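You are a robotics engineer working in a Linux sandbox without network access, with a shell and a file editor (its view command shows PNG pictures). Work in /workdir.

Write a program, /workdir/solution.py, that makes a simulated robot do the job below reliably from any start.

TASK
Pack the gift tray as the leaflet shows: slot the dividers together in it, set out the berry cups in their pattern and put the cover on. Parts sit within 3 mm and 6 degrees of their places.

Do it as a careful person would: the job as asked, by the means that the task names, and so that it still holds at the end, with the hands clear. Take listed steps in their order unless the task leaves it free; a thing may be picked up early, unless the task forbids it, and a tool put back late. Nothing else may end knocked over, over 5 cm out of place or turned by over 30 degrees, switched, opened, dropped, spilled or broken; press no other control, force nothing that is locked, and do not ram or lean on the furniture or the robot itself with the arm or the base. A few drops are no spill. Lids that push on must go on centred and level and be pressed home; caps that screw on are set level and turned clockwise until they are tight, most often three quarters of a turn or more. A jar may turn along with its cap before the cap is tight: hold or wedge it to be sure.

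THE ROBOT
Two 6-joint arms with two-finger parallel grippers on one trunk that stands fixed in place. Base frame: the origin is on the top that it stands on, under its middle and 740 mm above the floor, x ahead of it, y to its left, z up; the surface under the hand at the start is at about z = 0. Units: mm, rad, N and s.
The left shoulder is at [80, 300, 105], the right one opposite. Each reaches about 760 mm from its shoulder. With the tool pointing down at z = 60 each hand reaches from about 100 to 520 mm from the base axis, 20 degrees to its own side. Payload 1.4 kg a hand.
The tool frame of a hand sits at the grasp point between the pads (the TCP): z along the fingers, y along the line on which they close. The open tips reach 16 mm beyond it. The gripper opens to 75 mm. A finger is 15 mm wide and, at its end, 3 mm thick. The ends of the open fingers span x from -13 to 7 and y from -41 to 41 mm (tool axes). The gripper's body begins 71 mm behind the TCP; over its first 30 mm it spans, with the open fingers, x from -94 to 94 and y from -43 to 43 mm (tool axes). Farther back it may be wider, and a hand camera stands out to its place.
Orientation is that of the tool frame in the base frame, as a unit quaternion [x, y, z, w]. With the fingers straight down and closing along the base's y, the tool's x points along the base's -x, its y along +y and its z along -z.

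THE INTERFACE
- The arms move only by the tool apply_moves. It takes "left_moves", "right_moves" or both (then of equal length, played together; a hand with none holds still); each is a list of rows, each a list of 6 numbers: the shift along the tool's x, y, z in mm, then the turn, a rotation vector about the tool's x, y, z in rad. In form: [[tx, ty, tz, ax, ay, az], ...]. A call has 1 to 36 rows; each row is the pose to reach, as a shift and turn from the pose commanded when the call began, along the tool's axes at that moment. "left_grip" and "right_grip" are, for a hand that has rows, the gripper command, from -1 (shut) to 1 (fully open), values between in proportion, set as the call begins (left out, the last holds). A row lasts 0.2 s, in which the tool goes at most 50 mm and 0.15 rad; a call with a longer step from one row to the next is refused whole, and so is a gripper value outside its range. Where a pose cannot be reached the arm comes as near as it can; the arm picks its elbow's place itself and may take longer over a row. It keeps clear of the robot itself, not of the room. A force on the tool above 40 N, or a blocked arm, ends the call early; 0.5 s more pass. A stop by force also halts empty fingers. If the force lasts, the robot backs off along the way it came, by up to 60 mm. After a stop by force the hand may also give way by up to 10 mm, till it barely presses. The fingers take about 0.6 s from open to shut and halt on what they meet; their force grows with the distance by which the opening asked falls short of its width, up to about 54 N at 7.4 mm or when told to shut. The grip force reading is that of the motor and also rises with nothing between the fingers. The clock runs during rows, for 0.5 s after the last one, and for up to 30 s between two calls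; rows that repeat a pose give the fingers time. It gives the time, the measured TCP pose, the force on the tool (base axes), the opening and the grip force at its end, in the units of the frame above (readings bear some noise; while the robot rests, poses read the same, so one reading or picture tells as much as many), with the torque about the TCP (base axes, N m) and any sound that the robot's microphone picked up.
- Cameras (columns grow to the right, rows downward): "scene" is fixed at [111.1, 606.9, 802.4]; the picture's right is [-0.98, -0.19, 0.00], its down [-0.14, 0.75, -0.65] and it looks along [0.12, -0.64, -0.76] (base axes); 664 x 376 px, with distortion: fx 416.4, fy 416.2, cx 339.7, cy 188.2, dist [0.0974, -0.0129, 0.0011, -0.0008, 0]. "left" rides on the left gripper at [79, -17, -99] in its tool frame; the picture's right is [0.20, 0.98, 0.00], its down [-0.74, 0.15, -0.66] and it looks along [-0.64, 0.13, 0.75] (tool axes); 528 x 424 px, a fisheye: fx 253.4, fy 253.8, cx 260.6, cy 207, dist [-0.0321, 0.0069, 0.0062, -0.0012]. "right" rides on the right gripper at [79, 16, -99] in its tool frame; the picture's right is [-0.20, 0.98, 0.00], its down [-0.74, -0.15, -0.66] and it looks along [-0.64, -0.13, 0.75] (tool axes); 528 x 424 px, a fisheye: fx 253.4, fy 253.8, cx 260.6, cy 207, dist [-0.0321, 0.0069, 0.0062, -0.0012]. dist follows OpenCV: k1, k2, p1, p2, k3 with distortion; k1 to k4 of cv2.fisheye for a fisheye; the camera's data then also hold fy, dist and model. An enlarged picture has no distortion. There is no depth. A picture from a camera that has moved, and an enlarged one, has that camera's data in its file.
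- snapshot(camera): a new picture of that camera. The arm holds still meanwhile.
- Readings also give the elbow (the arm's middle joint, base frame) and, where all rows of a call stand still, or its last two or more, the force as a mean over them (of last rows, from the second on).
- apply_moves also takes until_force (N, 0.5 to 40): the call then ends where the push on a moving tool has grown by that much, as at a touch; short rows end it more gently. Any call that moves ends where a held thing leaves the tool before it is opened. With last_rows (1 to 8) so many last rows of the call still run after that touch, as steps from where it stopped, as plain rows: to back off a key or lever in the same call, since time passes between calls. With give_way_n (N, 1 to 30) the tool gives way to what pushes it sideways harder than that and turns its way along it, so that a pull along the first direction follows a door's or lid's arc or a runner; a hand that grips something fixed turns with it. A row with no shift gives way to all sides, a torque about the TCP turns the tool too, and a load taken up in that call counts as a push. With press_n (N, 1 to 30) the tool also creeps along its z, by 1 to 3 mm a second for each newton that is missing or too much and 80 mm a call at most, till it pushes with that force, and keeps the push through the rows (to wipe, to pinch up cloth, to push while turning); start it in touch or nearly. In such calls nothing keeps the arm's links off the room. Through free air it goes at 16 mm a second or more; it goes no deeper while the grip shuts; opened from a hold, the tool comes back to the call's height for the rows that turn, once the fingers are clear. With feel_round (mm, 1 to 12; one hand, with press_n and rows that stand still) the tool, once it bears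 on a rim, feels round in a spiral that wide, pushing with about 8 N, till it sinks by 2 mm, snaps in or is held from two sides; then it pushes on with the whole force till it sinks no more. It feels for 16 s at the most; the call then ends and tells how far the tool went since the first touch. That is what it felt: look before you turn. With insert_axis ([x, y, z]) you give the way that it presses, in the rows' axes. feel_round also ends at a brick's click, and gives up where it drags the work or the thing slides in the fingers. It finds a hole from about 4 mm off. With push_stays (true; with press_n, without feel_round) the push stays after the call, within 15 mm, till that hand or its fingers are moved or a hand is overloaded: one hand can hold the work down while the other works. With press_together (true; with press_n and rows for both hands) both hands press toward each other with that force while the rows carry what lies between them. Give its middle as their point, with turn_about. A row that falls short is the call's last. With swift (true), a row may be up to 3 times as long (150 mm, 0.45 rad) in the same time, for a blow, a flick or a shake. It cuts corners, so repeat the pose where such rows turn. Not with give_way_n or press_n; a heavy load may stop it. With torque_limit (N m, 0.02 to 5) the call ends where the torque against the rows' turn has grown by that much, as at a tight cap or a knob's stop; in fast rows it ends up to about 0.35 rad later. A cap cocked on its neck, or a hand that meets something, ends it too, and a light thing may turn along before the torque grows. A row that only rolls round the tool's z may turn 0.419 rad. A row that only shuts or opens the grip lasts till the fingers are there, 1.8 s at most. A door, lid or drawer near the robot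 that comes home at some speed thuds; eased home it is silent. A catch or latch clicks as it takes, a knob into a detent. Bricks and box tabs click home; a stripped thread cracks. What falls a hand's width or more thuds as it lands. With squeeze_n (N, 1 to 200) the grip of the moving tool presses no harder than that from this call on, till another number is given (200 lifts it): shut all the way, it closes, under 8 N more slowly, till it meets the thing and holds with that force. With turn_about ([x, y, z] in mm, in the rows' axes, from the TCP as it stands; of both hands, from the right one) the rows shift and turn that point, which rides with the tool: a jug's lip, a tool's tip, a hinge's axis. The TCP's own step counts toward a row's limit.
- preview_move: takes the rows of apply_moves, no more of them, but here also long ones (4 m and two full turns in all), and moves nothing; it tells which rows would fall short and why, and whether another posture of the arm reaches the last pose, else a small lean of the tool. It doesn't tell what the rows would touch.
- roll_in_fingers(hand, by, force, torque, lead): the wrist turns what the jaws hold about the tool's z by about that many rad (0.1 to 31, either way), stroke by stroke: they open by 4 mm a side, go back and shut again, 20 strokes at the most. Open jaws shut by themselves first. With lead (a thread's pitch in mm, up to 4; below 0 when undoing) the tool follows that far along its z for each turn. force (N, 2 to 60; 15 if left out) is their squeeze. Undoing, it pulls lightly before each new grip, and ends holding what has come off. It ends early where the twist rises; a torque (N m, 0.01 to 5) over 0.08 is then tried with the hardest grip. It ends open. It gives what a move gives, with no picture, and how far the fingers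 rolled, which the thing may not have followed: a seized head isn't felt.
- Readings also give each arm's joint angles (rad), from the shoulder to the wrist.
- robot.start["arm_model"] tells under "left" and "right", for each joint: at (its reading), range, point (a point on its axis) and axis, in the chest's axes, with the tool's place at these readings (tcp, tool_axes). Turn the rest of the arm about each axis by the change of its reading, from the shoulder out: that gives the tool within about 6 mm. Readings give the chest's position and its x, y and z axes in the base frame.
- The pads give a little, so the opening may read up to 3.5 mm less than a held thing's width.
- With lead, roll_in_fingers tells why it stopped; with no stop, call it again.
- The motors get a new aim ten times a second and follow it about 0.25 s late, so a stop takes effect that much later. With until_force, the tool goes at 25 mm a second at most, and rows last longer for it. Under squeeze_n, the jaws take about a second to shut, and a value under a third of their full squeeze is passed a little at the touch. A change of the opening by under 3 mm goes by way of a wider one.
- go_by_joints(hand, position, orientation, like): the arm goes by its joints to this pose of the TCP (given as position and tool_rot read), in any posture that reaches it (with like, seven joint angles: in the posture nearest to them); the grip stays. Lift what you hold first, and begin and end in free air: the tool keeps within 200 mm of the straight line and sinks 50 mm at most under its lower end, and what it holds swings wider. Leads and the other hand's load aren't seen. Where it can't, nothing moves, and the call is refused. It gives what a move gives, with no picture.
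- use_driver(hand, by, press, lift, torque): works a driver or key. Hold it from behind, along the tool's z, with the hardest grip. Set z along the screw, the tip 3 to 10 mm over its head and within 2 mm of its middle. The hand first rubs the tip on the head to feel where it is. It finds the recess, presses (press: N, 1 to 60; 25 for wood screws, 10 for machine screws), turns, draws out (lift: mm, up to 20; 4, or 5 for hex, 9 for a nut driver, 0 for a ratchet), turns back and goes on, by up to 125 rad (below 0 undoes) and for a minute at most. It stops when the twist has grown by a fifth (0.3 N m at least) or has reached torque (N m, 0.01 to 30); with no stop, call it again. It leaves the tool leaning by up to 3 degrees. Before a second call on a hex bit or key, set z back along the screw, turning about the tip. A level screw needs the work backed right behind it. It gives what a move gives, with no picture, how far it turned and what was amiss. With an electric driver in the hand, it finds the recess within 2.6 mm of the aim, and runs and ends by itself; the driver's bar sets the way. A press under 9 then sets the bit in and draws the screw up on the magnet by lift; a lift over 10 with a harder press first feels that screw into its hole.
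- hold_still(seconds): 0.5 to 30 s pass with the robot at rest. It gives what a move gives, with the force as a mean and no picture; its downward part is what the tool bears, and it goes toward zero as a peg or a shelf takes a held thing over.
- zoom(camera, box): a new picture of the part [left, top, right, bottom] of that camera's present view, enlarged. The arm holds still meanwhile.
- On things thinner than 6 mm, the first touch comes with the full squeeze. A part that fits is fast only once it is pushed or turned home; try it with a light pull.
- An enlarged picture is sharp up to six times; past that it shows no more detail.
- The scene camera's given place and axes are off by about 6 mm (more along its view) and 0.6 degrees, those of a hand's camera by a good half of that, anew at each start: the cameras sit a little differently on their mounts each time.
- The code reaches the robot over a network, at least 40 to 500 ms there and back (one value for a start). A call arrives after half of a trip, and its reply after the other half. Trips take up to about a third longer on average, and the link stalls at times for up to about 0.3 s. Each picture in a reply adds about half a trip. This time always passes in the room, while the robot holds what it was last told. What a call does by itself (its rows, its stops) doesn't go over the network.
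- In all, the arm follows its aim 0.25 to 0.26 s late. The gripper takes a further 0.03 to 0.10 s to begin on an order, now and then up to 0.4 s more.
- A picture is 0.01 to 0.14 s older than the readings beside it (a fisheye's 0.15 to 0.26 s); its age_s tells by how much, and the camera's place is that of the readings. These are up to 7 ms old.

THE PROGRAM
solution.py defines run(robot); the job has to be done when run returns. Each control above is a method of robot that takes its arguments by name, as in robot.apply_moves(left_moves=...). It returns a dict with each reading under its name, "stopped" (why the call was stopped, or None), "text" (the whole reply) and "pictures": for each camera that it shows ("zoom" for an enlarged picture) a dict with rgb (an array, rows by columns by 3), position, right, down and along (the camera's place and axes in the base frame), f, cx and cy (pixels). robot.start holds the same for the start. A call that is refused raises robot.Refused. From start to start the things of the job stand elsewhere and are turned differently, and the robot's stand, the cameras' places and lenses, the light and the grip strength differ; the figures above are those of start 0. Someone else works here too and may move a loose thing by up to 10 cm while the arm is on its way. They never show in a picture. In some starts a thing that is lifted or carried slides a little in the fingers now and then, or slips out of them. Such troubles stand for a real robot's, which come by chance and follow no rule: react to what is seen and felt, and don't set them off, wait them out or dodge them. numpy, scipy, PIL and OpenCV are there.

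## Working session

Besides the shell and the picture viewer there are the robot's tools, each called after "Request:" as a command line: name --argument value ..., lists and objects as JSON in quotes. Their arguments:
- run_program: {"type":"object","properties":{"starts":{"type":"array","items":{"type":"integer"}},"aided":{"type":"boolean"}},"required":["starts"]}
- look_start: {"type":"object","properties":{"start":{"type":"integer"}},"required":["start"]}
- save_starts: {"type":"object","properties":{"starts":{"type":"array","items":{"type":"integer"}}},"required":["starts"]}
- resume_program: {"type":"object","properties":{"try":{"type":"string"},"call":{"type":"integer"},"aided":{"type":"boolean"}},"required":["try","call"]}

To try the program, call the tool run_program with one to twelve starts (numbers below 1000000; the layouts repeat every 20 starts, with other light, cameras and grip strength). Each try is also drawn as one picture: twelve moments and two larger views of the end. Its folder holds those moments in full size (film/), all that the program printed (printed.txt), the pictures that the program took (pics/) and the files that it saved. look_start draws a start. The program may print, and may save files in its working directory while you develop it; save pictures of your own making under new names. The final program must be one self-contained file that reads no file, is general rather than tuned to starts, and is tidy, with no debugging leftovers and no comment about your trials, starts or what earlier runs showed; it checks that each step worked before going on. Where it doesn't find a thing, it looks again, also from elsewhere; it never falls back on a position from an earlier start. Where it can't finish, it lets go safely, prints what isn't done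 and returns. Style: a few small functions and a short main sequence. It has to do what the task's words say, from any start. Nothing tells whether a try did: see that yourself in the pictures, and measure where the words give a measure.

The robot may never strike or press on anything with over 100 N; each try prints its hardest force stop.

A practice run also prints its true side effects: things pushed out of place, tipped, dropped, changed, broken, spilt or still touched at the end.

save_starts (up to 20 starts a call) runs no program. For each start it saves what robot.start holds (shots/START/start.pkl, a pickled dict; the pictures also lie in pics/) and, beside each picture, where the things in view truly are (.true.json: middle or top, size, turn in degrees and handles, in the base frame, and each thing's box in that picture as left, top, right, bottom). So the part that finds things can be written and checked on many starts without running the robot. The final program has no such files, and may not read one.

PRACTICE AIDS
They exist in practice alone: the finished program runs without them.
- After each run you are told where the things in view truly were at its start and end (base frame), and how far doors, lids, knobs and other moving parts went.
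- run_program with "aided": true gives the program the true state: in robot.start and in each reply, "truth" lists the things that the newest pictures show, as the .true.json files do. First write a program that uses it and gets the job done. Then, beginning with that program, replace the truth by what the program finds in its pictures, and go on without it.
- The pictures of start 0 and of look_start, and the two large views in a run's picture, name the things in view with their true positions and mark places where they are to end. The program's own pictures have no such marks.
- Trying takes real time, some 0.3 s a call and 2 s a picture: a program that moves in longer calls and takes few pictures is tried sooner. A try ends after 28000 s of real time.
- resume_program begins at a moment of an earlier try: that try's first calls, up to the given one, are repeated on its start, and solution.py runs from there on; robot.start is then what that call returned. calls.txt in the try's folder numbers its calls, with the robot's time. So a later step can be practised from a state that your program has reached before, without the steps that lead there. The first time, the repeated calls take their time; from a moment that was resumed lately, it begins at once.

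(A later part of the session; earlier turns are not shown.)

```bash
cd /workdir; cat src/d_parts.py
```

```text
# ---------------------------------------------------------------- finding the parts

COMPASS = np.stack([np.cos(np.arange(48) * np.pi / 24), np.sin(np.arange(48) * np.pi / 24)], -1)
BERRY_Z, STEM_Z, COVER_TOP = 35.0, 48.5, 65.0
LYING_TILTS = (100, 78)


def ground(x, y):
    """The height of what a thing stands on there."""
    on_board = (x > BOARD[0][0]) & (x < BOARD[1][0]) & (abs(y) < BOARD[1][1])
    return np.where(np.maximum(abs(x), abs(y)) < 87, FLOOR_Z, on_board * BOARD_Z)


def lodged(place):
    """Whether a cup in this pose lies on its side in the tray."""
    return lean(place) > 30 and ground(*place[:2, 3]) == FLOOR_Z


class Stem:
    """The red spot among a berry's leaves."""

    def point(self, seen):
        """The middle of what shows of it: from the side, that lies lower."""
        return 0, 0, STEM_Z - 5.6 - 6.3 * seen[:3, 2] @ unit(moved(seen, [(0, 0, STEM_Z)])[0])

    def find(self, picture, seen):
        """Its pixel, near where it is expected, or None."""
        point = moved(seen, [self.point(seen)])[0]
        around = plane(np.arange(-24, 24.1, 0.5), np.arange(-24, 24.1, 0.5), 0)[..., :2]
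        pixels = (picture.pixels(point) + around * picture.focal[0] / norm(point)).astype(np.float32)
        logs, labels = np.log(cv2.remap(picture.rgb, pixels, None, cv2.INTER_CUBIC).clip(0) + 4), picture.labels_at(pixels)
        red, leaves = logs[..., 0] - logs[..., 1], (labels == LEAF).astype(np.float32)
        spot = cv2.GaussianBlur(red, (0, 0), 2.4) - cv2.GaussianBlur(red, (0, 0), 8)
        score = spot * (labels > 0) * (norm(around, axis=-1) < 14) * np.minimum(cv2.GaussianBlur(leaves, (0, 0), 12) / 0.08, 1)
        peak = np.unravel_index(score.argmax(), score.shape)
        weights = np.maximum(spot - spot[peak] / 2, 0) * (norm(around - around[peak], axis=-1) < 5)
        return np.tensordot(weights, pixels, 2) / weights.sum() if score[peak] > 0.15 else None

    def matches(self, picture, seen, reach):
        pixel = self.find(picture, seen)
        return NO_MATCHES if pixel is None else (np.tile(self.point(seen), (60, 1)), np.tile(np.eye(2), (30, 1)), np.tile(pixel, 30), 60)


class CupShape(Outlined):
    """A paper cup and its berry: two convex bodies, given by the heights and radii of rings."""
    by_light = 0.5
    RINGS = [[(0, 15.8), (4, 16.7), (9, 17.8), (13, 18.7), (18, 19.8), (22, 20.7)],
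             [(22, 16.1), (28, 17.5), (35, 18.1), (41, 17.5), (44.5, 15), (47, 9.5)]]
    POINTS = np.array([[(*r * way, h) for h, r in body for way in COMPASS] for body in RINGS])

    def __init__(self, colour):
        self.colour = colour

    def extents(self, picture, seen):
        """For each body, point and direction in the picture: how far out the point lies."""
        return picture.pixels(moved(seen, self.POINTS)) @ COMPASS.T

    def outline(self, picture, seen):
        extents = self.extents(picture, seen)
        body, way = np.nonzero(extents.max(1) > extents.max(1)[::-1] - 1)
        points = self.POINTS[body, extents.argmax(1)[body, way]]
        keep = picture.labels_at(picture.pixels(moved(seen, points))) > 0
        behind = TEAL | WOOD | PURPLE * lodged(picture.camera @ seen)
        return points[keep], COMPASS[way[keep]], np.full(keep.sum(), self.colour), np.full(keep.sum(), behind)

    def match(self, picture, place):
        """How well the colours bear out a cup in this pose, and the picture's weight."""
        seen = inv(picture.camera) @ place
        middle, calyx = moved(seen, [(0, 0, 22), (0, 0, STEM_Z)])
        scale = picture.focal[0] / norm(middle)
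        pixels = picture.pixels(middle) + plane(range(-38, 39, 2), range(-38, 39, 2), 0).reshape(-1, 3)[:, :2] * scale
        labels = picture.labels_at(pixels)
        inside = ((pixels @ COMPASS.T)[:, None] <= self.extents(picture, seen).max(1)).all(2).any(1)
        leafy = norm(pixels - picture.pixels(calyx), axis=1) < 13 * scale
        ours, leaves = (labels & self.colour > 0) | (labels & (LEAF | RED) > 0) & leafy, labels == LEAF
        overlap = (ours & inside).sum() / (((ours | inside) & (labels > 0) & ~(leafy & ~ours)).sum() + 1)
        facing = np.clip(-seen[:3, 2] @ unit(calyx), 0, 0.5)
        return (overlap + ((leaves & leafy).sum() - (leaves & inside & ~leafy).sum() - 25 * facing * (labels[leafy] > 0).mean()).clip(-15, 15) / 100,
                (labels[inside] > 0).mean() ** 4 * scale ** 2)


def on_side(tilt):
    return pose((0, 0, 20)) @ about("y", tilt) @ pose((0, 0, -22))


def tilted(place, tilt):
    """A lying cup's pose, tipped about its middle to this angle from the vertical."""
    middle, across = moved(place, [(0, 0, 22)])[0], unit(np.cross((0, 0, 1), place[:3, 2]))
    return pose(middle + (0, 0, 2 * (tilt == 0)), across * np.radians(tilt - lean(place))) @ pose(-middle) @ place


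def cup_poses(x, y):
    """How a cup with its middle over this spot may rest: upright, or on its side in any direction."""
    level = pose((x, y, ground(x, y)))
    return [level] + [level @ about("z", yaw) @ on_side(tilt) for tilt in LYING_TILTS for yaw in range(0, 360, 30)]


def measure_cup(pictures, cup, guesses):
    """The best of these poses after fitting each to the nearest clear picture: its match by colour, whether the stem shows, and the pose."""
    shape, stem = cup.shapes
    views = sorted(pictures, key=lambda picture: -shape.match(picture, guesses[0])[1])[:3]
    results = []
    for guess in guesses:
        cov = spread((8, 8, 0.1), 0.03 if lean(guess) < 5 else (0.5, 0.5, 15))
        shapes = cup.shapes if lean(guess) < 5 or lodged(guess) else [shape]
        place, _ = fit_pose(views[:3 if lodged(guess) else 1], shapes, guess, pose(moved(guess, [(0, 0, 22)])[0]), cov, (12, 6, 3, 2))
        scores, weights = np.array([shape.match(picture, place) for picture in views]).T
        results.append((scores @ weights / (weights.sum() + 0.1), stem.find(views[0], inv(views[0].camera) @ place) is not None, place))
    return max(results, key=lambda result: result[0] + 0.1 * result[1])


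def cup_spots(pictures, colour):
    """Spots of a cup's size and colour, best first."""
    grid = plane(range(-240, 340, 4), range(-560, 600, 4), 22)
    grid[..., 2] += ground(grid[..., 0], grid[..., 1])
    votes, weight = np.zeros(grid.shape[:2]), 0.15
    for picture in pictures:
        seen = moved(inv(picture.camera), grid)
        pixels, scale = picture.pixels(seen), picture.focal[0] / norm(seen, axis=-1)
        sums = cv2.integral((picture.labels & colour > 0) * np.uint8(1) | (picture.labels == LEAF))
        shares = []
        for half in (13, 42):
            (u0, v0), (u1, v1) = (np.moveaxis(np.clip(pixels + s * (half * scale[..., None] + 1), 0, picture.labels.shape[::-1]), -1, 0).astype(int) for s in (-1, 1))
            shares.append((sums[v1, u1] - sums[v0, u1] - sums[v1, u0] + sums[v0, u0]) / np.maximum((u1 - u0) * (v1 - v0), 1))
        trust = (picture.labels_at(pixels) > 0) * scale ** 3
        votes, weight = votes + trust * (shares[0] - shares[1]), weight + trust
    votes = cv2.blur(votes / weight, (3, 3))
    peaks = (votes == cv2.dilate(votes, np.ones((15, 15)))) & (votes > 0.2)
    return grid[peaks][np.argsort(-votes[peaks])]


RIBBONS = Boxes([((-92, -8, COVER_TOP - 0.3), (92, 8, COVER_TOP), RIBBON), ((-8, -92, COVER_TOP - 0.3), (8, 92, COVER_TOP), RIBBON)],
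                ANY & ~RIBBON & ~PINK)


def flat_spot(pictures, colour, height, pattern):
    """A thing's pose on the board, roughly: where its colour, at this height, forms a square pattern."""
    grid = plane(range(-250, 420, 3), range(-600, 600, 3), height)
    labels = np.array([p.labels_on(grid) for p in pictures])
    trust = (labels > 0) * np.array([(200 / norm(grid - p.camera[:3, 3], axis=-1)) ** 3 for p in pictures])
    score, place = best_match(grid, [((labels == colour) * trust).sum(0) / (trust.sum(0) + 0.02)],
                              lambda x, y: [pattern(*np.sort([abs(x), abs(y)], 0))], 48, range(-44, 45, 4))
    return place if score > 150 else None


def colour_votes(pictures, colour, points):
    """For each point: how many pictures show this colour there against the mat, less those that show another."""
    votes = 0
    for picture in pictures:
        eye, pixels = picture.camera[:3, 3], picture.pixels(moved(inv(picture.camera), points))
        behind = eye + (points - eye) * (eye[2] - BOARD_Z) / (eye[2] - points[..., 2:])
        labels = np.bitwise_or.reduce([picture.labels_at(pixels + step) for step in 2 * COMPASS[::12]])
        labels *= ((behind > np.add(MAT[0], 6)) & (behind < np.subtract(MAT[1], 6)))[..., :2].all(-1)
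        votes = votes + np.where(labels & colour, 1, -1.0 * (labels > 0))
    return votes


def strip_line(pictures, colour, near):
    """The pose of a divider's middle line, roughly: along the points that show its colour from several sides."""
    grid = np.array([plane(*(np.arange(-180, 181, 3) + near[:2, None]), z) for z in range(13, 80, 3)])
    votes = colour_votes(pictures, colour, grid)
    filled = (votes >= 2) & (grid[..., 2] > ground(grid[..., 0], grid[..., 1]))
    score, place = best_match(grid[0], [(votes * filled).max(0)], lambda x, y: [1.0 * (abs(x) < 84) * (abs(y) < 5)], 30, range(0, 180, 3))
    if score > 60:
        points = moved(inv(place), grid[filled])
        points = points[(abs(points[:, :2]) < (84, 20)).all(1)]
        (yaw, rise), middle = np.polyfit(points[:, 0], points[:, 1:], 1)
        return place @ pose((0, *middle), (0, -np.arctan(rise), yaw))


def slid_along(pictures, colour, place):
    """A divider's pose, shifted lengthwise to where its colour shows."""
    along, slides = np.arange(-154, 155, 2), np.arange(-70, 71, 2)
    votes = colour_votes(pictures, colour, moved(place, [plane(along, [0], z)[:, 0] for z in (2, 14, 26)])).max(0)
    return place @ pose((slides[(np.convolve(votes, np.ones(85), "valid") - abs(slides) / 10).argmax()], 0, 0))


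def slot_contrast(pictures, place, heights):
    """How clearly slots show between these heights of a divider."""
    points = np.array([plane(np.arange(-7, 7.1, 0.5) + x, [0], z)[:, 0] for x in (-PITCH / 2, PITCH / 2) for z in np.linspace(*heights, 5)])
    total = 0
    for picture in pictures:
        pixels = picture.pixels(moved(inv(picture.camera) @ place, points)).astype(np.float32)
        across = cv2.remap(picture.rgb, pixels, None, cv2.INTER_LINEAR).reshape(2, 5, -1, 3).mean(1)
        dips = norm(across[:, 7:-7] - (across[:, :-14] + across[:, 14:]) / 2, axis=-1)
        total += dips.max(1) @ (picture.labels_at(pixels) > 0).reshape(2, -1).all(1)
    return total


class Grip:
    """A way to hold a part: tool poses in its frame and what speaks against each. The openings are those to approach with,
    the least and the most when held, and to let go with; slip is how it may come to sit differently in the fingers.
    The ground may stop the tips short by give, and the part may be rocked lengthwise by sway as it goes in or out."""

    def __init__(self, poses, costs, openings, squeeze, slip, give=0, sway=0):
        self.poses, self.costs, self.squeeze, self.slip, self.give, self.sway = poses, costs(poses), squeeze, slip, give, sway
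        self.wide, self.least, self.most, self.loose = openings


class Part:
    """A part and where it is believed to be; its frame is at the middle of its underside.

    BULK: blocks that fill it. TURNS: the turns that leave it the same. GRIP: how it is usually held.
    STAGES: heights above its place where it is lined up, and how closely. TOLERANCE: how far off it may end.
    DRIFT: how it may lie differently. SLIDES: how it may slide far in the fingers. SURE: a match that leaves no doubt.
    HEADINGS: the ways it may stand. LYING: how it may lie on its side.
    """
    SURE, SLIDES, HEADINGS = 0.4, [pose((0, 0, 10)), *turns("y", (-15, 15, -35, 35))], turns("z", [0])

    def __init__(self, name, shapes, place):
        self.name, self.shapes, self.place = name, shapes, place
        self.in_hand, self.lost, self.packed, self.failed_grips = None, place is None, False, []

    def blocks(self):
        return [] if self.place is None else [(self.place @ frame, half, rounding) for frame, half, rounding in self.BULK]

    def balls(self, place):
        """Balls (x, y, z, radius) that fill it in this pose."""
        return np.array([(*point, rounding) for frame, half, rounding in self.BULK for point in moved(
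            place @ frame, list(itertools.product(*(np.linspace(-h, h, int(h / 15) + 1 + (h > 0)) for h in half))))])

    def showing(self):
        return self.shapes

    def fitted(self, picture):
        """Its pose as a picture has it, and how well that matches."""
        place, shares = fit_pose([picture], self.showing(), self.place, self.place, self.DRIFT, (10, 6, 3, 2))
        return place, shares[0]

    def measure(self, picture, least=None):
        """Corrects its place by a picture. Tells whether the match is sure, or at least as good as asked."""
        place, match = self.fitted(picture)
        if match > self.SURE:
            self.place = place
        return match > (least or self.SURE)

    def measure_in_hand(self, picture, tool, slip):
        """Corrects how it sits in the fingers."""
        pads = tool @ pose((0, 0, 8))
        for k, slide in enumerate([np.eye(4), *self.SLIDES]):
            guess = pads @ slide @ inv(pads) @ tool @ self.in_hand
            place, shares = fit_pose([picture], self.shapes, guess, pads, slip, (20, 10, 6, 3, 2))
            if max(shares) > (0.72 if k else 0.35):
                self.in_hand = inv(tool) @ place
            if max(shares) > (0.72 if k else 0.6):
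                break
        self.place = tool @ self.in_hand

    def leeway(self, grip):
        """Turns that closing fingers may give it."""
        return [np.eye(4)]

    def miss(self, goal):
        """How far it is from a pose; 1 is as far as is tolerated."""
        return norm(vector6(inv(goal @ self.TURNS) @ self.place) / self.TOLERANCE, axis=1).min()


class Tray(Part):
    BULK, DRIFT = [block(*box) for box in TRAY], spread((0.6, 0.6, 0.01), (0.003, 0.003, 0.25))

    def __init__(self):
        super().__init__("tray", [Boxes([(*box, PURPLE) for box in TRAY], TEAL | WOOD)], np.eye(4))

    def spot(self, pictures):
        return flat_spot(pictures, PURPLE, 25, lambda across, along: np.select([along < 75, along < 97, along < 120], [0, 1, -1.0]))

    def covers(self, poses):
        """Which of these poses lie in or over the tray."""
        return abs((inv(self.place) @ poses)[..., :2, 3]).max(-1) < 80

    def holds(self, part):
        return part.place is not None and part.in_hand is None and self.covers(part.place)


class Strip(Part):
    BULK, TURNS, HEADINGS = [block((-83, 0, 1), (83, 0, 27), 1)], turns("z", (0, 180)), turns("z", (0, 45, 90, 135))
    LYING, FLIP = pose((0, 14, 7)) @ about("x", 90) @ TURNS, pose((0, 0, 28)) @ about("x", 180)
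    GRIP = Grip(pairs([pose((x, 0, z)) for x in (-50, -35, -20, -8, 4, 20, 35, 50) for z in (21, 24)],
                      DOWN @ turns("y", (-22, -11, 0, 15)) @ pose((0, 0, -10))),
                lambda poses: abs(poses[:, 0, 3] + 8) / 8 + poses[:, 2, 3] / 3,
                (14, 0.3, 3, 9), 25, spread((3, 0.3, 2), (0.3, 3, 0.4)), sway=2)
    BY_FOOT = Grip(FLIP @ GRIP.poses, lambda poses: 30 + abs(poses[:, 0, 3]) / 8, (14, 0.3, 3, 14), 25, GRIP.slip)
    BY_EDGES = Grip(pairs(pose([(x, -5, 14) for x in (-64, -46, -12, 12, 46, 64)]) @ about("x", 90),
                          pairs(turns("z", (0, 180)), turns("y", (-15, 0, 15))) @ pose((0, 0, -16))),
                    lambda poses: 30 * abs(poses[:, 0, 2]) + abs(abs(poses[:, 0, 3]) - 52) / 3,
                    (40, 22, 31, 40), 10, spread((3, 0.3, 2), (5, 3, 0.4)), give=7)
    HOVER, STAGES, LEVER, TOLERANCE = 35, [(32, 1.2)], 85, (10, 2.4, 4.5, 0.12, 0.035, 0.03)
    DRIFT = spread((1.5, 1.5, 1.0), (0.6, 0.7, 1.5))

    def __init__(self, name, colour, holder):
        whole, self.crest = (Boxes([((-84.5, -1, 0), (84.5, 1, 28), colour | PINK)], TEAL | PURPLE | WOOD, 0.3, lowest) for lowest in (0, 28))
        super().__init__(name, [whole], pose((*holder, BOARD_Z)) @ about("z", 90))
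        self.colour = colour

    def showing(self):
        """If it stands, only its top edge counts, as its faces may lie in the shade."""
        return [self.crest] if lean(self.place) < 3 else self.shapes

    def leeway(self, grip):
        """If it leans loosely, fingers on its faces may come more upright than it is."""
        angle = min(np.degrees(np.arcsin(abs(self.place[2, 1]))), 25)
        tips = pose((0, 0, 14 + 3 * np.sign(self.place[2, 2])))
        return tips @ turns("x", (0, -angle, angle) if angle > 8 and grip is not self.BY_EDGES and self.in_hand is None else [0]) @ inv(tips)

    def find(self, whole, known):
        """Finds it near where it was, beside the known blocks, however it stands or lies. Its slots tell which edge is its top."""
        pictures, middle = [picture.without(known) for picture in whole], pose((0, 0, 14))

        def settled(guess):
            return fit_pose(pictures, self.shapes, guess, guess @ middle, spread((12, 6, 6), (15, 4, 3)), (20, 12, 6, 3, 2))
        place, shares = fit_pose(pictures, self.showing(), self.place, self.place, self.DRIFT, (10, 6, 3, 2))
        if sorted(shares)[-2] < 0.58 or ground(*place[:2, 3]) != FLOOR_Z or place[2, 3] > FLOOR_Z + 3:
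            line = strip_line(pictures, self.colour, self.place[:3, 3])
            guesses = [self.place, *([] if line is None else line @ turns("x", range(-60, 91, 30)) @ inv(middle))]
            place, _ = max(map(settled, guesses), key=lambda result: sum(result[1]))
            place, shares = settled(slid_along(pictures, self.colour, place))
        place = place @ self.FLIP if lean(place) > 90 else place
        slotted, plain = (slot_contrast(whole, place, heights) for heights in [(17, 25), (3, 11)][::1 if self.colour == GOLD else -1])
        self.place, self.lost = place @ self.FLIP if plain > 1.5 * slotted else place, sorted(shares)[-2] < 0.3


class Cup(Part):
    BULK, TURNS = [block((0, 0, 20), (0, 0, 31), 20)], turns("z", range(0, 360, 15))
    LYING = on_side(100) @ turns("z", (0, 180))
    GRIP = Grip(pairs(pose((0, 0, BERRY_Z)) @ DOWN @ turns("y", range(-130, 131, 10)), pose([(0, 0, -7), (0, 0, -11)])),
                lambda poses: np.tile([0, 3.0], len(poses) // 2) + 15 * np.maximum(poses[:, 2, 2], 0),
                (58, 30, 43, 46), 10, spread((0.7, 0.3, 1.5), (0.5, 0.7, 0.3)))
    NARROW = Grip(pairs(pairs(pose([(0, 0, 10), (0, 0, BERRY_Z)]), turns("z", (0, 7.5))), DOWN @ turns("y", range(-130, 131, 10)) @ pose((0, 0, -11))),
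                  lambda poses: 10 + 15 * np.maximum(poses[:, 2, 2], 0), (47, 30, 43, 47), 10, GRIP.slip)
    IN_CELL = Grip(pairs(pose([(0, 0, 10), (0, 0, 22), (0, 0, 34)]), DOWN @ turns("y", range(-110, 111, 10)) @ pose((0, 0, -11))),
                   lambda poses: 0, (44, 30, 43, 47), 10, spread((3, 0.3, 3), (5, 10, 5)))
    HOVER, STAGES, LEVER, TOLERANCE = 52, [(52, 5), (5, 1.3)], 30, (2, 2, 4, 0.08, 0.08, 10)
    SURE, SLIDES = 0.6, []

    def __init__(self, name, colour):
        super().__init__(name, [CupShape(colour), Stem()], None)

    def fitted(self, picture):
        """A slanting look tells little of how far away the cup stands, and one look alone little of a cup that lies in a cell."""
        if lodged(self.place):
            return self.place, 1
        guesses = [self.place] if lean(self.place) < 30 else [tilted(self.place, tilt) for tilt in (*LYING_TILTS, 0)]
        by_colour, by_stem, place = measure_cup([picture], self, guesses)
        sight = unit(moved(place, [(0, 0, BERRY_Z)])[0] - picture.camera[:3, 3]) * (1, 1, 0)
        place[:3, 3] -= sight * (sight @ (place - self.place)[:3, 3]) * norm(sight) ** 6
        return place, max(by_colour + 0.15 * (norm((place - self.place)[:3, 3]) < 5), by_stem)


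class Cover(Part):
    BULK, TURNS = [block((-92, -92, 0), (92, 92, COVER_TOP)), block((0, 0, 70), (0, 0, 70), 20)], turns("z", range(0, 360, 90))
    GRIP = Grip(pairs(turns("z", range(0, 360, 30)), pose((0, 0, COVER_TOP + 10)) @ DOWN @ turns("y", (-30, -15, 0)) @ pose((0, 0, -10))),
                lambda poses: 0, (60, 22, 44, 56), 30, spread((3, 1, 3), (2, 4, 3)))
    HOVER, STAGES, LEVER, TOLERANCE = 57, [(57, 4), (34, 1.5), (6, 1.5)], 90, (2.2, 2.2, 4, 0.04, 0.04, 0.05)
    DRIFT = spread((6, 6, 1), (2, 2, 4))

    def __init__(self):
        super().__init__("cover", [RIBBONS], None)

    def fitted(self, picture):
        """It may also lie aslant on other things."""
        place, match = super().fitted(picture)
        if match < 0.7:
            aslant, shares = fit_pose([picture], self.shapes, self.place, self.place, spread(20, 10), (40, 20, 10, 6, 3, 2))
            if shares[0] > match + 0.1:
                return aslant, shares[0]
        return place, match

    def spot(self, pictures):
        place = flat_spot(pictures, RIBBON, BOARD_Z + COVER_TOP, lambda across, along: (along < 92) * np.select([across < 9, across < 30], [1, -0.3]))
        return None if place is None else raised(place, BOARD_Z)
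```

```bash
cd /workdir; sed -n 1,330p src/f_steps.py
```

```text
# ---------------------------------------------------------------- looking for the parts

def look_over(bench, arm_spots, heading):
    """Pictures of these places, each by the given arm."""
    return [bench.view(arm, spot, heading + 2.1 * k) for k, (arm, spot) in enumerate(arm_spots)]


def survey(bench, heading):
    """Pictures of the whole table. Each arm begins with the tray, which corrects it."""
    spots = np.array([(x, y) for y in (360, 180, 0, -180, -360) for x in (-110, 160)])
    return look_over(bench, [(arm, spot) for arm in bench.arms
                             for spot in [(0, 0)] + [s for s in spots if bench.nearest_arm(s) is arm]], heading)


def find_cups(bench, pictures, cups):
    """Gives lost cups of one colour the best places in the pictures that nothing else explains."""
    taken = FURNITURE[2:] + bench.robot_blocks() + bench.others(None)
    spots = [spot for spot in cup_spots(pictures, cups[0].shapes[0].colour) if depth_to(taken, spot) > 10]
    found = sorted((measure_cup(pictures, cups[0], cup_poses(*spot[:2])) for spot in spots[:len(cups) + 3]), key=lambda result: -result[0])
    for cup, (by_colour, by_stem, place) in zip(cups, found):
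        if by_colour + 0.15 * by_stem > 0.58:
            cup.place, cup.lost = place, False


def find_flat(pictures, part):
    """Finds the tray or the cover."""
    place = part.spot(pictures)
    if place is not None:
        part.place = place
        nearest = sorted(pictures, key=lambda p: norm(p.pixels(moved(inv(p.camera), part.balls(place)[:, :3]).mean(0)) - p.centre * (1, 0.6)))
        part.lost = not any(part.measure(picture) for picture in nearest[:3])


def find_lost(bench, pictures):
    if bench.tray.lost:
        found = Tray()
        found.DRIFT = spread((4, 4, 0.01), (0.003, 0.003, 3))
        find_flat(pictures, found)
        bench.move_tray(found.place)
    for part in bench.parts:
        if part.lost and isinstance(part, Cover):
            find_flat(pictures, part)
        elif part.lost and isinstance(part, Strip):
            nearest = sorted(pictures, key=lambda picture: norm((picture.camera - part.place)[:3, 3]))
            part.find(nearest[:4], FURNITURE[2:-3] + bench.others(part))
    for colour in (PINK, WHITE, DARK):
        cups = [part for part in bench.parts if part.lost and isinstance(part, Cup) and part.shapes[0].colour == colour]
        if cups:
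            find_cups(bench, pictures, cups)


def search(bench):
    """Looks for whatever is lost near where it was, and then all over the table."""
    for attempt in range(5):
        lost = [part for part in [bench.tray, *bench.parts] if part.lost]
        if not lost:
            return
        if attempt < 2 and lost[0].place is not None:
            spot = lost[0].place[:3, 3]
            find_lost(bench, look_over(bench, [(bench.nearest_arm(spot), spot)] * 3, attempt))
        elif attempt < 4:
            find_lost(bench, survey(bench, attempt))
    raise Failed(f"the {lost[0].name} was not found")


def check_around(bench, arm, part, wary):
    """Measures a part, and if wary its neighbours, in a new picture. Fails if one of them has been moved."""
    picture, before = bench.look(arm), part.place
    part.lost = not part.measure(picture, None if wary else 0.25) and not arm.partner.load
    for other in bench.parts if wary else []:
        near = depth_to(other.blocks(), before[:3, 3]) < 170 and not bench.tray.holds(other)
        if other is not part and near and not isinstance(other, Strip) and bench.in_view(picture, other):
            other.lost = not other.measure(picture, 0.18)
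    if any(other.lost for other in bench.parts) or norm(gap(part.place, before) * np.repeat([1, 40], 3)) > 12:
        raise Failed("something has been moved")


# ---------------------------------------------------------------- planning

class Goals:
    """Poses, in the tray's frame, where a part may be set down, and what speaks against each."""

    def __init__(self, poses, costs=0.0, most=1000):
        costs = costs + np.zeros(len(poses))
        best = np.argsort(costs, kind="stable")[:min(most, np.isfinite(costs).sum())]
        self.poses, self.costs = poses[best], costs[best]


def reach_costs(bench, arm, part, tools, width, blocks):
    """What speaks against each tool pose, coming from above; infinite where it is out of reach or would touch."""
    costs, down = np.full(len(tools), np.inf), np.flatnonzero(tools[:, 2, 2] < -0.55)
    if len(down):
        low, short = arm.solve(tools[down])
        down, low = down[short < 0.5], low[short < 0.5]
    if len(down):
        high, short = arm.solve(arm.backed(tools[down], part.HOVER), low)
        postures = np.array([low, high])
        room = bench.room(arm, postures.reshape(-1, 6), blocks, width).reshape(2, -1).min(0)
        spare = np.minimum(postures - arm.limits[0], arm.limits[1] - postures).min((0, 2))
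        costs[down] = np.where((room > 0.5) & (short < 0.5), 30 / np.clip(room, 0.5, 20) + 25 * (1 + tools[down, 2, 2]) + 0.3 / (spare + 0.05), np.inf)
    return costs + sum(25 * (norm(gap(tools, tool) * np.repeat([1, 40], 3), axis=-1) < 14) for tool in part.failed_grips)


def from_above(bench, tools):
    """Which tool poses point down enough to set a part down. In the tray the hand stays nearly upright, so that its camera sees the work."""
    return tools[..., 2, 2] < np.where(bench.tray.covers(tools) & (tools[..., 2, 3] < 110), -0.92, -0.55)


def goal_costs(bench, arm, part, goals, grip, grasp):
    """What speaks against each goal, for a part that is held so."""
    tools = bench.tray.place @ goals.poses @ grasp
    return reach_costs(bench, arm, part, tools, grip.loose, bench.obstacles(part)) + goals.costs + 100 * ~from_above(bench, tools)


def move_costs(bench, arm, part, starts, goals, grip):
    """For each start pose and grasp: what speaks against gripping the part so and bringing it to the best of the goals."""
    picks, puts = starts[:, None] @ grip.poses, bench.tray.place @ goals.poses[:, None] @ grip.poses
    costs, usable = np.full(picks.shape[:2], np.inf), from_above(bench, puts).any(0)
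    blocks = bench.obstacles(part, grip.give) + bench.arm_blocks(arm.partner, bench.waiting(arm.partner))
    costs[:, usable] = reach_costs(bench, arm, part, picks[:, usable].reshape(-1, 4, 4), grip.wide, blocks).reshape(len(starts), -1)
    for k in np.flatnonzero(np.isfinite(costs.min(0))):
        costs[:, k] += goal_costs(bench, arm, part, goals, grip, grip.poses[k]).min()
    slant = np.maximum(0.5 - picks[..., 2, :3] @ unit(arm.lens[:3, 3]), 0)
    return costs + grip.costs + 20 * slant


class Move:
    """The best way to bring a part to one of some goals: the arm, the part's turn, the grasp and how the part then sits.
    With onward goals, the other hand takes it over and brings it there."""

    def __init__(self, bench, part, goals, grip=None, arms=None, onward=None):
        self.part, self.goals, self.grip, self.onward = part, goals, grip or part.GRIP, onward
        arms, leeway = arms or bench.arms, part.leeway(self.grip)
        costs = np.array([[move_costs(bench, arm, part, part.place @ part.TURNS @ roll, goals, self.grip) + 4 * bool(k)
                           for k, roll in enumerate(leeway)] for arm in arms])
        arm, roll, turn, grasp = np.unravel_index(costs.argmin(), costs.shape)
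        self.cost, self.arm, self.turn = costs.min(), arms[arm], part.TURNS[turn]
        self.grasp, self.in_hand = leeway[roll] @ self.grip.poses[grasp], inv(self.grip.poses[grasp])


def onward_costs(bench, part, poses, goals, arms=None):
    """What speaks against a further move from each of these poses, given in groups that look alike, to the goals."""
    costs = [move_costs(bench, arm, part, bench.tray.place @ poses.reshape(-1, 4, 4), goals, part.GRIP) for arm in arms or bench.arms]
    return 15 + np.reshape(costs, (len(costs), len(poses), -1)).min((0, 2))


def room_at(bench, part, poses):
    """How far the part would be from all other things, in each of these poses."""
    balls = part.balls(np.eye(4))
    return (depth_to(bench.obstacles(part)[2:], moved(poses, balls[:, :3])) - balls[:, 3]).min(1)


def resting_places(bench, part, near, shun=(0, 0, 1000)):
    """Free and level spots where a part can wait, near one place and well away from another. Dividers show only on the mat."""
    spots, balls = plane(range(-165, 300, 45), range(-540, 541, 45), 0).reshape(-1, 3), part.balls(np.eye(4))
    spots[:, 2] = ground(spots[:, 0], spots[:, 1])
    poses = pairs(pose(spots[spots[:, 2] >= BOARD_Z * isinstance(part, Strip)]), part.HEADINGS)
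    spots, points, room = poses[:, :3, 3], moved(poses, balls[:, :3]), room_at(bench, part, poses)
    level = np.all([ground(points[..., 0] + x, points[..., 1] + y) == spots[:, 2:] for x, y in COMPASS[6::12] * (balls[0, 3] * 2 + 5)], (0, 2))
    reach = np.min([abs(norm(spots - arm.shoulder(), axis=1) - 300) for arm in bench.arms], 0)
    costs = 300 / np.clip(room, 1, 60) + (reach + norm(spots - near, axis=1)) / 50
    free = level & (room > 12) & (norm(points - shun, axis=-1).min(1) > 125)
    return Goals(inv(bench.tray.place) @ poses, np.where(free, costs, np.inf), 10 + 4 * len(part.HEADINGS))


def varied(goals, changes, costs=0.0):
    """Each goal with each of these changes."""
    return Goals(pairs(goals.poses, changes), (goals.costs[:, None] + costs + np.zeros(len(changes))).ravel())


def some_turns(part):
    return part.TURNS[::len(part.TURNS) // 12 or 1]


def choices(bench, part, goal):
    """Moves that get a part toward its goal, simplest first."""
    yield Move(bench, part, goal)
    upright, here = lean(part.place) < 45, part.place[:3, 3]
    middle = np.mean([arm.shoulder() for arm in bench.arms], 0) + (200, 0, 0)
    spots = resting_places(bench, part, middle if isinstance(part, Strip) else (here + bench.tray.place[:3, 3]) / 2)
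    onward = np.minimum(onward_costs(bench, part, spots.poses[:, None] @ some_turns(part), goal), np.inf if upright else 60)
    spots = varied(Goals(spots.poses, spots.costs + onward), some_turns(part))
    if upright:
        yield Move(bench, part, spots)
        if isinstance(part, Cup):
            yield Move(bench, part, spots, part.NARROW)
    else:
        yield from passing(bench, part, middle, spots) if isinstance(part, Strip) else righting(bench, part, spots)
    for other in bench.parts:
        if other is not part and not other.packed and not isinstance(other, Strip) and depth_to(other.blocks(), here) < 100:
            yield Move(bench, other, aside(bench, other, here))


def passing(bench, strip, middle, spots):
    """Moves for a fallen divider. If it lies flat, one hand lifts it by its edges and holds it out aslant, and the other
    stands it up. If only its foot sticks up, it is first laid flat."""
    yield Move(bench, strip, spots)
    between = pose(middle * (1, 1, 0) + list(itertools.product((-30, 30), (-70, 0, 70), (70, 100))))
    for arm, yaw in zip(bench.arms, (0, 180)):
        poses = pairs(between, turns("z", range(yaw - 40, yaw + 41, 20)) @ about("x", 45))
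        poses = inv(bench.tray.place) @ poses[room_at(bench, strip, poses) > 15]
        goals = Goals(poses, onward_costs(bench, strip, poses[:, None] @ strip.TURNS, spots, [arm.partner]), 20)
        yield Move(bench, strip, goals, strip.BY_EDGES, [arm], spots)
    cramped = np.maximum(55 - room_at(bench, strip, bench.tray.place @ spots.poses), 0)
    yield Move(bench, strip, varied(Goals(spots.poses, spots.costs + cramped), [raised(about("x", 35) @ strip.FLIP, 1)]), strip.BY_FOOT)


def righting(bench, cup, spots):
    """Moves for a cup on its side: stand it up, if need be leaning a little, as it rights itself; or lay it where that is easier."""
    tilts = np.array([0, -10, 10, -20, 20])
    upright = varied(spots, [raised(about("y", tilt), 16 * abs(np.sin(np.radians(tilt)))) for tilt in tilts], tilts ** 2 / 40)
    yield Move(bench, cup, upright)
    lying = spots.poses[:, None] @ cup.LYING
    lying = varied(Goals(lying[:, 0], onward_costs(bench, cup, lying, upright)), turns("z", (0, 180)))
    yield Move(bench, cup, lying)
    yield Move(bench, cup, lying, cup.NARROW)


def dislodging(bench, cup):
    """The move for a cup that lies in a cell. The fingers go down along the cell's sides and roll it to the middle."""
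    middle = moved(inv(bench.tray.place) @ cup.place, [(0, 0, 22)])[0]
    cell = moved(bench.tray.place, [(*np.round(middle[:2] / PITCH) * PITCH, FLOOR_Z)])[0]
    cup.place = pose(cell, (0, 0, np.arctan2(cup.place[1, 2], cup.place[0, 2]))) @ on_side(90)
    return Move(bench, cup, aside(bench, cup), cup.IN_CELL)


def aside(bench, part, shun=(0, 0, 1000)):
    """Goals that only get a part out of the way, as it stands or lies."""
    spots = varied(resting_places(bench, part, part.place[:3, 3], shun), some_turns(part), 150)
    return spots if lean(part.place) < 40 else varied(spots, part.LYING)


def cup_pushes(bench, arm, cup):
    """Strokes of the shut hand, each as three poses, that push a cup along; the farther from the shoulder, the lower their costs."""
    x, y, _ = moved(cup.place, [(0, 0, 12)])[0]
    ways = np.c_[COMPASS[::2], np.zeros(24)]
    ways = ways[np.min([room_at(bench, cup, pose(far * ways) @ cup.place) for far in (25, 50)], 0) > 2]
    hands = pairs(pairs(turns("z", range(0, 360, 30)), turns("y", (15, 25, 35))), DOWN @ turns("z", range(0, 360, 45)) @ pose((0, 0, -16)))
    strokes = (pose(np.multiply.outer((-36, -5, 25), ways) + (x, y, ground(x, y) + 15))[:, :, None] @ hands).reshape(3, -1, 4, 4)
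    return strokes, reach_costs(bench, arm, cup, strokes[0], 1, cup.blocks()) - np.repeat(norm(50 * ways + (x, y, 0) - arm.shoulder(), axis=1), len(hands))


def strip_drags(bench, arm, strip):
    """The same for a flat divider, which the hand presses on and draws to its freer side."""
    middle, across = moved(strip.place, [(0, 0, 14)])[0], unit(strip.place[:3, 2] * (1, 1, 0))
    way = max((across, -across), key=lambda way: depth_to(bench.obstacles(strip)[2:], middle + 40 * way + (0, 0, 25)))
    hands = pairs(turns("z", range(0, 360, 15)), DOWN @ turns("y", (-15, 0, 15)) @ pose((0, 0, -16)))
    return pose(middle + np.outer((0, 8, 40), way) - (0, 0, 6))[:, None] @ hands, 0


def next_move(bench, part, goal):
    """The move to make next; stray cups in the tray come first."""
    for other in bench.parts:
        if isinstance(other, Cup) and not other.packed and bench.tray.holds(other):
            if lodged(other.place):
                return dislodging(bench, other)
            if other is not part:
                return Move(bench, other, aside(bench, other))
    moves = []
    for move in choices(bench, part, goal):
        moves.append(move)
        if min(move.cost for move in moves) < 45 * len(moves):
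            break
    return min(moves, key=lambda move: move.cost)


# ---------------------------------------------------------------- picking and placing

def check_grip(arm):
    """Fails if the opening shows that the part is not in the hand."""
    part = arm.load
    part.place = arm.tool @ part.in_hand
    if not arm.hold.least < arm.width < arm.hold.most:
        part.lost, part.in_hand, arm.load = True, None, None
        arm.grip(arm.hold.loose)
        raise Failed(f"the {part.name} is not in the hand")


def watch(bench, arm):
    """Checks that the part is still in the hand, and by a picture how it sits there."""
    check_grip(arm)
    arm.load.measure_in_hand(bench.look(arm), arm.tool, arm.hold.slip)


def sway(bench, arm):
    """The shift by which the held part is rocked, which is done only in the tray."""
    return arm.hold.sway * arm.load.place[:3, 0] * bench.tray.covers(arm.load.place)


def lift(bench, arm, height):
    """Lifts the held part. If the tray hangs on it, both are set down again."""
    start, rocking, inside = arm.tool, sway(bench, arm), arm.load.place[2, 3] < RIM_Z - 5
    arm.glide(pose(height * arm.way_out(start)) @ start, 4 if rocking.any() else 10, rocking)
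    watch(bench, arm)
    if rocking.any() and inside and bench.tray.lost:
        arm.glide(raised(start, -10), 4, rocking)
        arm.load.lost = True
        let_go(arm)
        raise Failed("the tray comes along")


def approach(bench, arm, part, grasp, give=0, wary=False):
    """Brings the hand down to a pose in a part's frame while looking at it."""
    above = arm.backed(part.place @ grasp, max(125 - (part.place @ grasp)[2, 3], 45))
    bench.travel(arm, arm.solve(above[None])[0][0])
    for height, within in ((32, 4), (17, 1.5)):
        check_around(bench, arm, part, wary)
        if bench.room(arm, arm.solve((part.place @ grasp)[None])[0], bench.obstacles(part, give)) < -1.5:
            raise Failed(f"something is in the way of the {part.name}")
        arm.settle(arm.backed(part.place @ grasp, height + give), within)
    if not arm.settle(arm.backed(part.place @ grasp, give), 1.2, part.LEVER):
        part.failed_grips.append(part.place @ grasp)
        arm.glide(arm.backed(arm.tool, 50))
        raise Failed(f"the hand does not get to the {part.name}")
    if give:
        arm.glide(arm.backed(arm.tool, -give))


def shove(bench, part):
    """Shifts a part that can't be gripped where it is."""
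    arm, give = bench.nearest_arm(part.place[:3, 3]), 12 * isinstance(part, Strip)
    strokes, costs = (strip_drags if give else cup_pushes)(bench, arm, part)
    costs = costs + sum(reach_costs(bench, arm, part, tools, 1, bench.obstacles(part, give)) for tools in strokes)
    if np.isinf(costs).all():
        raise Failed(f"no hand can reach the {part.name}")
    stroke = inv(part.place) @ strokes[:, costs.argmin()]
    bench.use(arm)
    arm.grip(1)
```

```bash
cd /workdir; sed -n 330,600p src/f_steps.py
```

```text
    arm.grip(1)
    approach(bench, arm, part, stroke[0], give)
    arm.follow(arm.solve(part.place @ np.linspace(stroke[0], stroke[2], 20), arm.joints)[0])
    arm.glide(arm.backed(arm.tool, part.HOVER))
    part.lost, part.failed_grips = True, []


def pick(bench, move, wary):
    """Grips a part and lifts it. If the other hand holds it, that one lets go."""
    arm, part = move.arm, move.part
    if np.isinf(move.cost):
        part.lost = not arm.partner.load
        raise Failed(f"no hand can reach the {part.name}")
    part.place = part.place @ move.turn
    bench.use(arm)
    arm.grip(move.grip.wide)
    approach(bench, arm, part, move.grasp, move.grip.give, wary)
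    arm.grip(0, move.grip.squeeze)
    if not move.grip.least < arm.width < move.grip.most:
        part.failed_grips.append(arm.tool)
        part.lost = not arm.partner.load
        arm.grip(move.grip.wide)
        arm.glide(arm.backed(arm.tool, 50))
        raise Failed(f"the fingers have missed the {part.name}")
    if arm.partner.load:
        let_go(arm.partner)
    arm.load, arm.hold, part.in_hand, part.failed_grips = part, move.grip, move.in_hand, []
    part.in_hand[[0, 2], 3] = (inv(arm.tool) @ part.place)[[0, 2], 3]
    bench.use(arm)
    lift(bench, arm, part.HOVER)


def carry(bench, arm, goals):
    """Carries the held part to above the handiest goal, and returns that."""
    part = arm.load
    costs = goal_costs(bench, arm, part, goals, arm.hold, inv(part.in_hand))
    if np.isinf(costs).all():
        raise Failed(f"the {part.name} can't be set down as it is held")
    goal = goals.poses[costs.argmin()]
    bench.use(arm)
    bench.travel(arm, arm.solve(raised(bench.tray.place @ goal @ inv(part.in_hand), part.HOVER)[None])[0][0])
    check_grip(arm)
    return goal


def hand_over(bench, move):
    """Has the other hand take over. Returns the move that this hand has to finish."""
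    move.arm.settle(bench.tray.place @ carry(bench, move.arm, move.goals) @ inv(move.part.in_hand), 3)
    watch(bench, move.arm)
    onward = Move(bench, move.part, move.onward, arms=[move.arm.partner])
    pick(bench, onward, False)
    return onward


def align(bench, arm, goal, within):
    """Brings the held part to a pose in the tray's frame, by eye. Tells whether it is near."""
    part = arm.load
    for _ in range(4):
        arm.settle(bench.tray.place @ goal @ inv(part.in_hand), 0.75 * within, part.LEVER)
        watch(bench, arm)
        miss = arm.off_by(bench.tray.place @ goal @ inv(part.in_hand), part.LEVER)
        if miss < within or bench.tray.lost:
            break
    return miss < 3 * within and not bench.tray.lost


def thread(bench, arm, goal):
    """Lowers a divider's ends past the rim. Tells whether they are in. If an end catches, it starts anew, a little away from that end."""
    part = arm.load
    for _ in range(4):
        arm.glide(bench.tray.place @ raised(goal, 26) @ inv(part.in_hand), 2.5)
        arm.glide(bench.tray.place @ raised(goal, 19) @ inv(part.in_hand), 2, sway(bench, arm))
        watch(bench, arm)
        if part.place[2, 3] < goal[2, 3] + 22.5 and abs(part.place[2, 0]) < 0.025:
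            return True
        goal = goal @ pose((-0.6 * np.sign(part.place[2, 0]), 0, 0))
        if not align(bench, arm, raised(goal, part.STAGES[-1][0]), part.STAGES[-1][1]):
            break
    return False


def lower(bench, arm, goal):
    """Lowers the held part to a pose in the tray's frame. Tells whether it has got there."""
    part = arm.load
    if not all(align(bench, arm, raised(goal, height), within) for height, within in part.STAGES):
        return False
    if sway(bench, arm).any() and not thread(bench, arm, goal):
        return False
    seat = bench.tray.place @ goal @ inv(part.in_hand)
    for depth in (1, 5, 14):
        if not arm.glide(raised(seat, -depth), 2.5, sway(bench, arm)) or arm.tool[2, 3] < seat[2, 3] + 1 + depth / 2:
            break
    if depth > 1:
        arm.glide(arm.tool)
    check_grip(arm)
    return part.miss(bench.tray.place @ goal) < (2.5 if bench.tray.covers(seat) else 5)


def let_go(arm):
    part = arm.load
    arm.grip(arm.hold.loose)
    arm.load = part.in_hand = None
    arm.glide(arm.backed(arm.tool, part.HOVER))


def put(bench, arm, goals):
    """Sets the held part down at the handiest goal, lets go and looks where it has come to rest."""
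    part = arm.load
    for _ in range(4):
        goal = carry(bench, arm, goals)
        if lower(bench, arm, goal):
            break
        lift(bench, arm, max(goal[2, 3] + part.HOVER - part.place[2, 3], 5))
        search(bench)
    else:
        raise Failed(f"the {part.name} does not go home")
    let_go(arm)
    part.place = bench.tray.place @ goal
    part.lost = lean(goal) > 5 or not part.measure(bench.look(arm))


def free_hands(bench):
    """Sets down whatever a hand still holds, at a resting place or else right below."""
    for arm, part in [(arm, arm.load) for arm in bench.arms if arm.load]:
        with contextlib.suppress(Failed):
            put(bench, arm, aside(bench, part))
        if arm.load:
            arm.glide(raised(arm.tool, FLOOR_Z - part.balls(part.place)[:, 2].min()), 5)
            let_go(arm)
        part.lost = True


def handiest(bench, name, goal, begun):
    """The part of this name that is at the goal already, or else the one begun with, or the loose one that is easiest to bring there."""
    parts = [part for part in bench.parts if part.name == name]
    there = [part for part in parts if norm((bench.tray.place @ goal - part.place)[:3, 3]) < 20]
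    loose = (part for part in parts if not part.packed)
    return there[0] if there else begun or min(loose, key=lambda part: Move(bench, part, Goals(goal @ part.TURNS)).cost)


def make(bench, move, wary):
    pick(bench, move, wary)
    if move.onward:
        move = hand_over(bench, move)
    put(bench, move.arm, move.goals)


def fit_in(bench, name, goal):
    """Brings a part of this name to a place in the tray. If it has ended a little off, the next try aims against that."""
    part, wary = None, True
    for attempt in range(16):
        search(bench)
        part = handiest(bench, name, goal, part)
        part.packed = part.miss(bench.tray.place @ goal) < 1
        if part.packed:
            return
        off = (inv(bench.tray.place) @ part.place - goal)[:3, 3]
        move = next_move(bench, part, Goals(pose(off * (-0.5, -0.5, 0) * (norm(off) < 5)) @ goal @ part.TURNS))
        stuck = attempt % 3 == 2 and (len(part.failed_grips) > 1 or np.isinf(move.cost))
        try:
            if stuck and (isinstance(part, Cup) or abs(lean(part.place) - 90) < 25):
                shove(bench, part)
            else:
                make(bench, move, wary)
        except Failed:
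            wary = False
            free_hands(bench)
            if isinstance(part, Cover) and part.lost and abs(part.place - bench.tray.place)[:2, 3].max() < 200:
                uncover(bench, part)
            if np.isinf(move.cost):
                part = None
    raise Failed(f"the {name} is not in its place")


def uncover(bench, cover):
    """Sets aside a cover that may have fallen on the cups, and sees to them again."""
    for _ in range(5):
        search(bench)
        try:
            make(bench, Move(bench, cover, aside(bench, cover)), False)
        except Failed:
            free_hands(bench)
        else:
            return pack(bench, LEAFLET_STEPS["berry cups"])
    raise Failed("the cover can't be taken off the cups")


def inspect(bench, jobs):
    """Looks at the tray from two sides. Tells whether each of these parts is at its place."""
    names, spot = [name for name, _ in jobs], bench.tray.place[:3, 3]
    pictures = look_over(bench, [(bench.nearest_arm(spot), spot)] * 2, 0.1)
    for part in bench.parts:
        if part.packed and part.name in names:
            part.lost = not any([part.measure(picture) for picture in pictures])
            part.packed = not part.lost and min(part.miss(bench.tray.place @ goal) for name, goal in jobs if name == part.name) < 1.1
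    return sum(part.packed for part in bench.parts if part.name in names) == len(jobs)


def pack(bench, jobs):
    """Does one step of the leaflet, till all of it is seen to be right."""
    for _ in range(4):
        for name, goal in jobs:
            fit_in(bench, name, goal)
        if inspect(bench, jobs):
            return
    raise Failed(f"a {jobs[-1][0]} does not stay in its place")


# ---------------------------------------------------------------- the job

def places(name, cells, yaw=0):
    """Goals in the tray's frame, from positions counted in cells."""
    return [(name, pose((x * PITCH, y * PITCH, FLOOR_Z)) @ about("z", yaw)) for x, y in cells]


LEAFLET_STEPS = {
    "gold dividers": places("gold divider", [(0.5, 0), (-0.5, 0)], 90),
    "white dividers": places("white divider", [(0, 0.5), (0, -0.5)]),
    "berry cups": (places("dark cup", [(0, 0)]) + places("white cup", [(0, 1), (1, 0), (-1, 0), (0, -1)])
                   + places("pink cup", [(1, 1), (-1, 1), (1, -1), (-1, -1)])),
    "cover": places("cover", [(0, 0)])}


def find_board(robot):
    """The board's pose in the base frame. If the first pictures don't show it, the hands turn to look from elsewhere."""
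    pictures, arms = list(robot.start["pictures"].values()), [Arm(robot, side, np.eye(4)) for side in SIDES]
    for turn in (0.3, 0.6, -0.3, None):
        board = find_tray([Picture(data) for data in pictures])
        if board is not None:
            return board
        if turn is not None:
            for arm, other, sign in zip(arms, arms[::-1], (1, -1)):
                arm.partner = other
                arm.follow([np.array([sign * turn, *FOLDED])])
            pictures = [robot.snapshot(camera=camera)["pictures"][camera] for camera in ("scene", *SIDES)]
    raise Failed("the tray was not found")


def set_up(robot):
    """Finds the board, corrects the arms and finds the parts."""
    strips = [Strip("gold divider", GOLD, at) for at in HOLDERS[:2]] + [Strip("white divider", WHITE, at) for at in HOLDERS[2:]]
    cups = [Cup("dark cup", DARK)] + [Cup(name, colour) for name, colour in [("white cup", WHITE), ("pink cup", PINK)] * 4]
    bench = Bench(robot, inv(find_board(robot)), [*strips, Cover(), *cups])
    find_lost(bench, survey(bench, 0.0))
    return bench


def run(robot):
    bench, to_do = None, dict(LEAFLET_STEPS)
    try:
        bench = set_up(robot)
        for step, jobs in LEAFLET_STEPS.items():
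            pack(bench, jobs)
            del to_do[step]
    except (Failed, robot.Refused) as trouble:
        print(f"Not done: {', '.join(to_do)} ({trouble}).")
    if bench:
        free_hands(bench)
        for arm in bench.arms:
            bench.use(arm)
```

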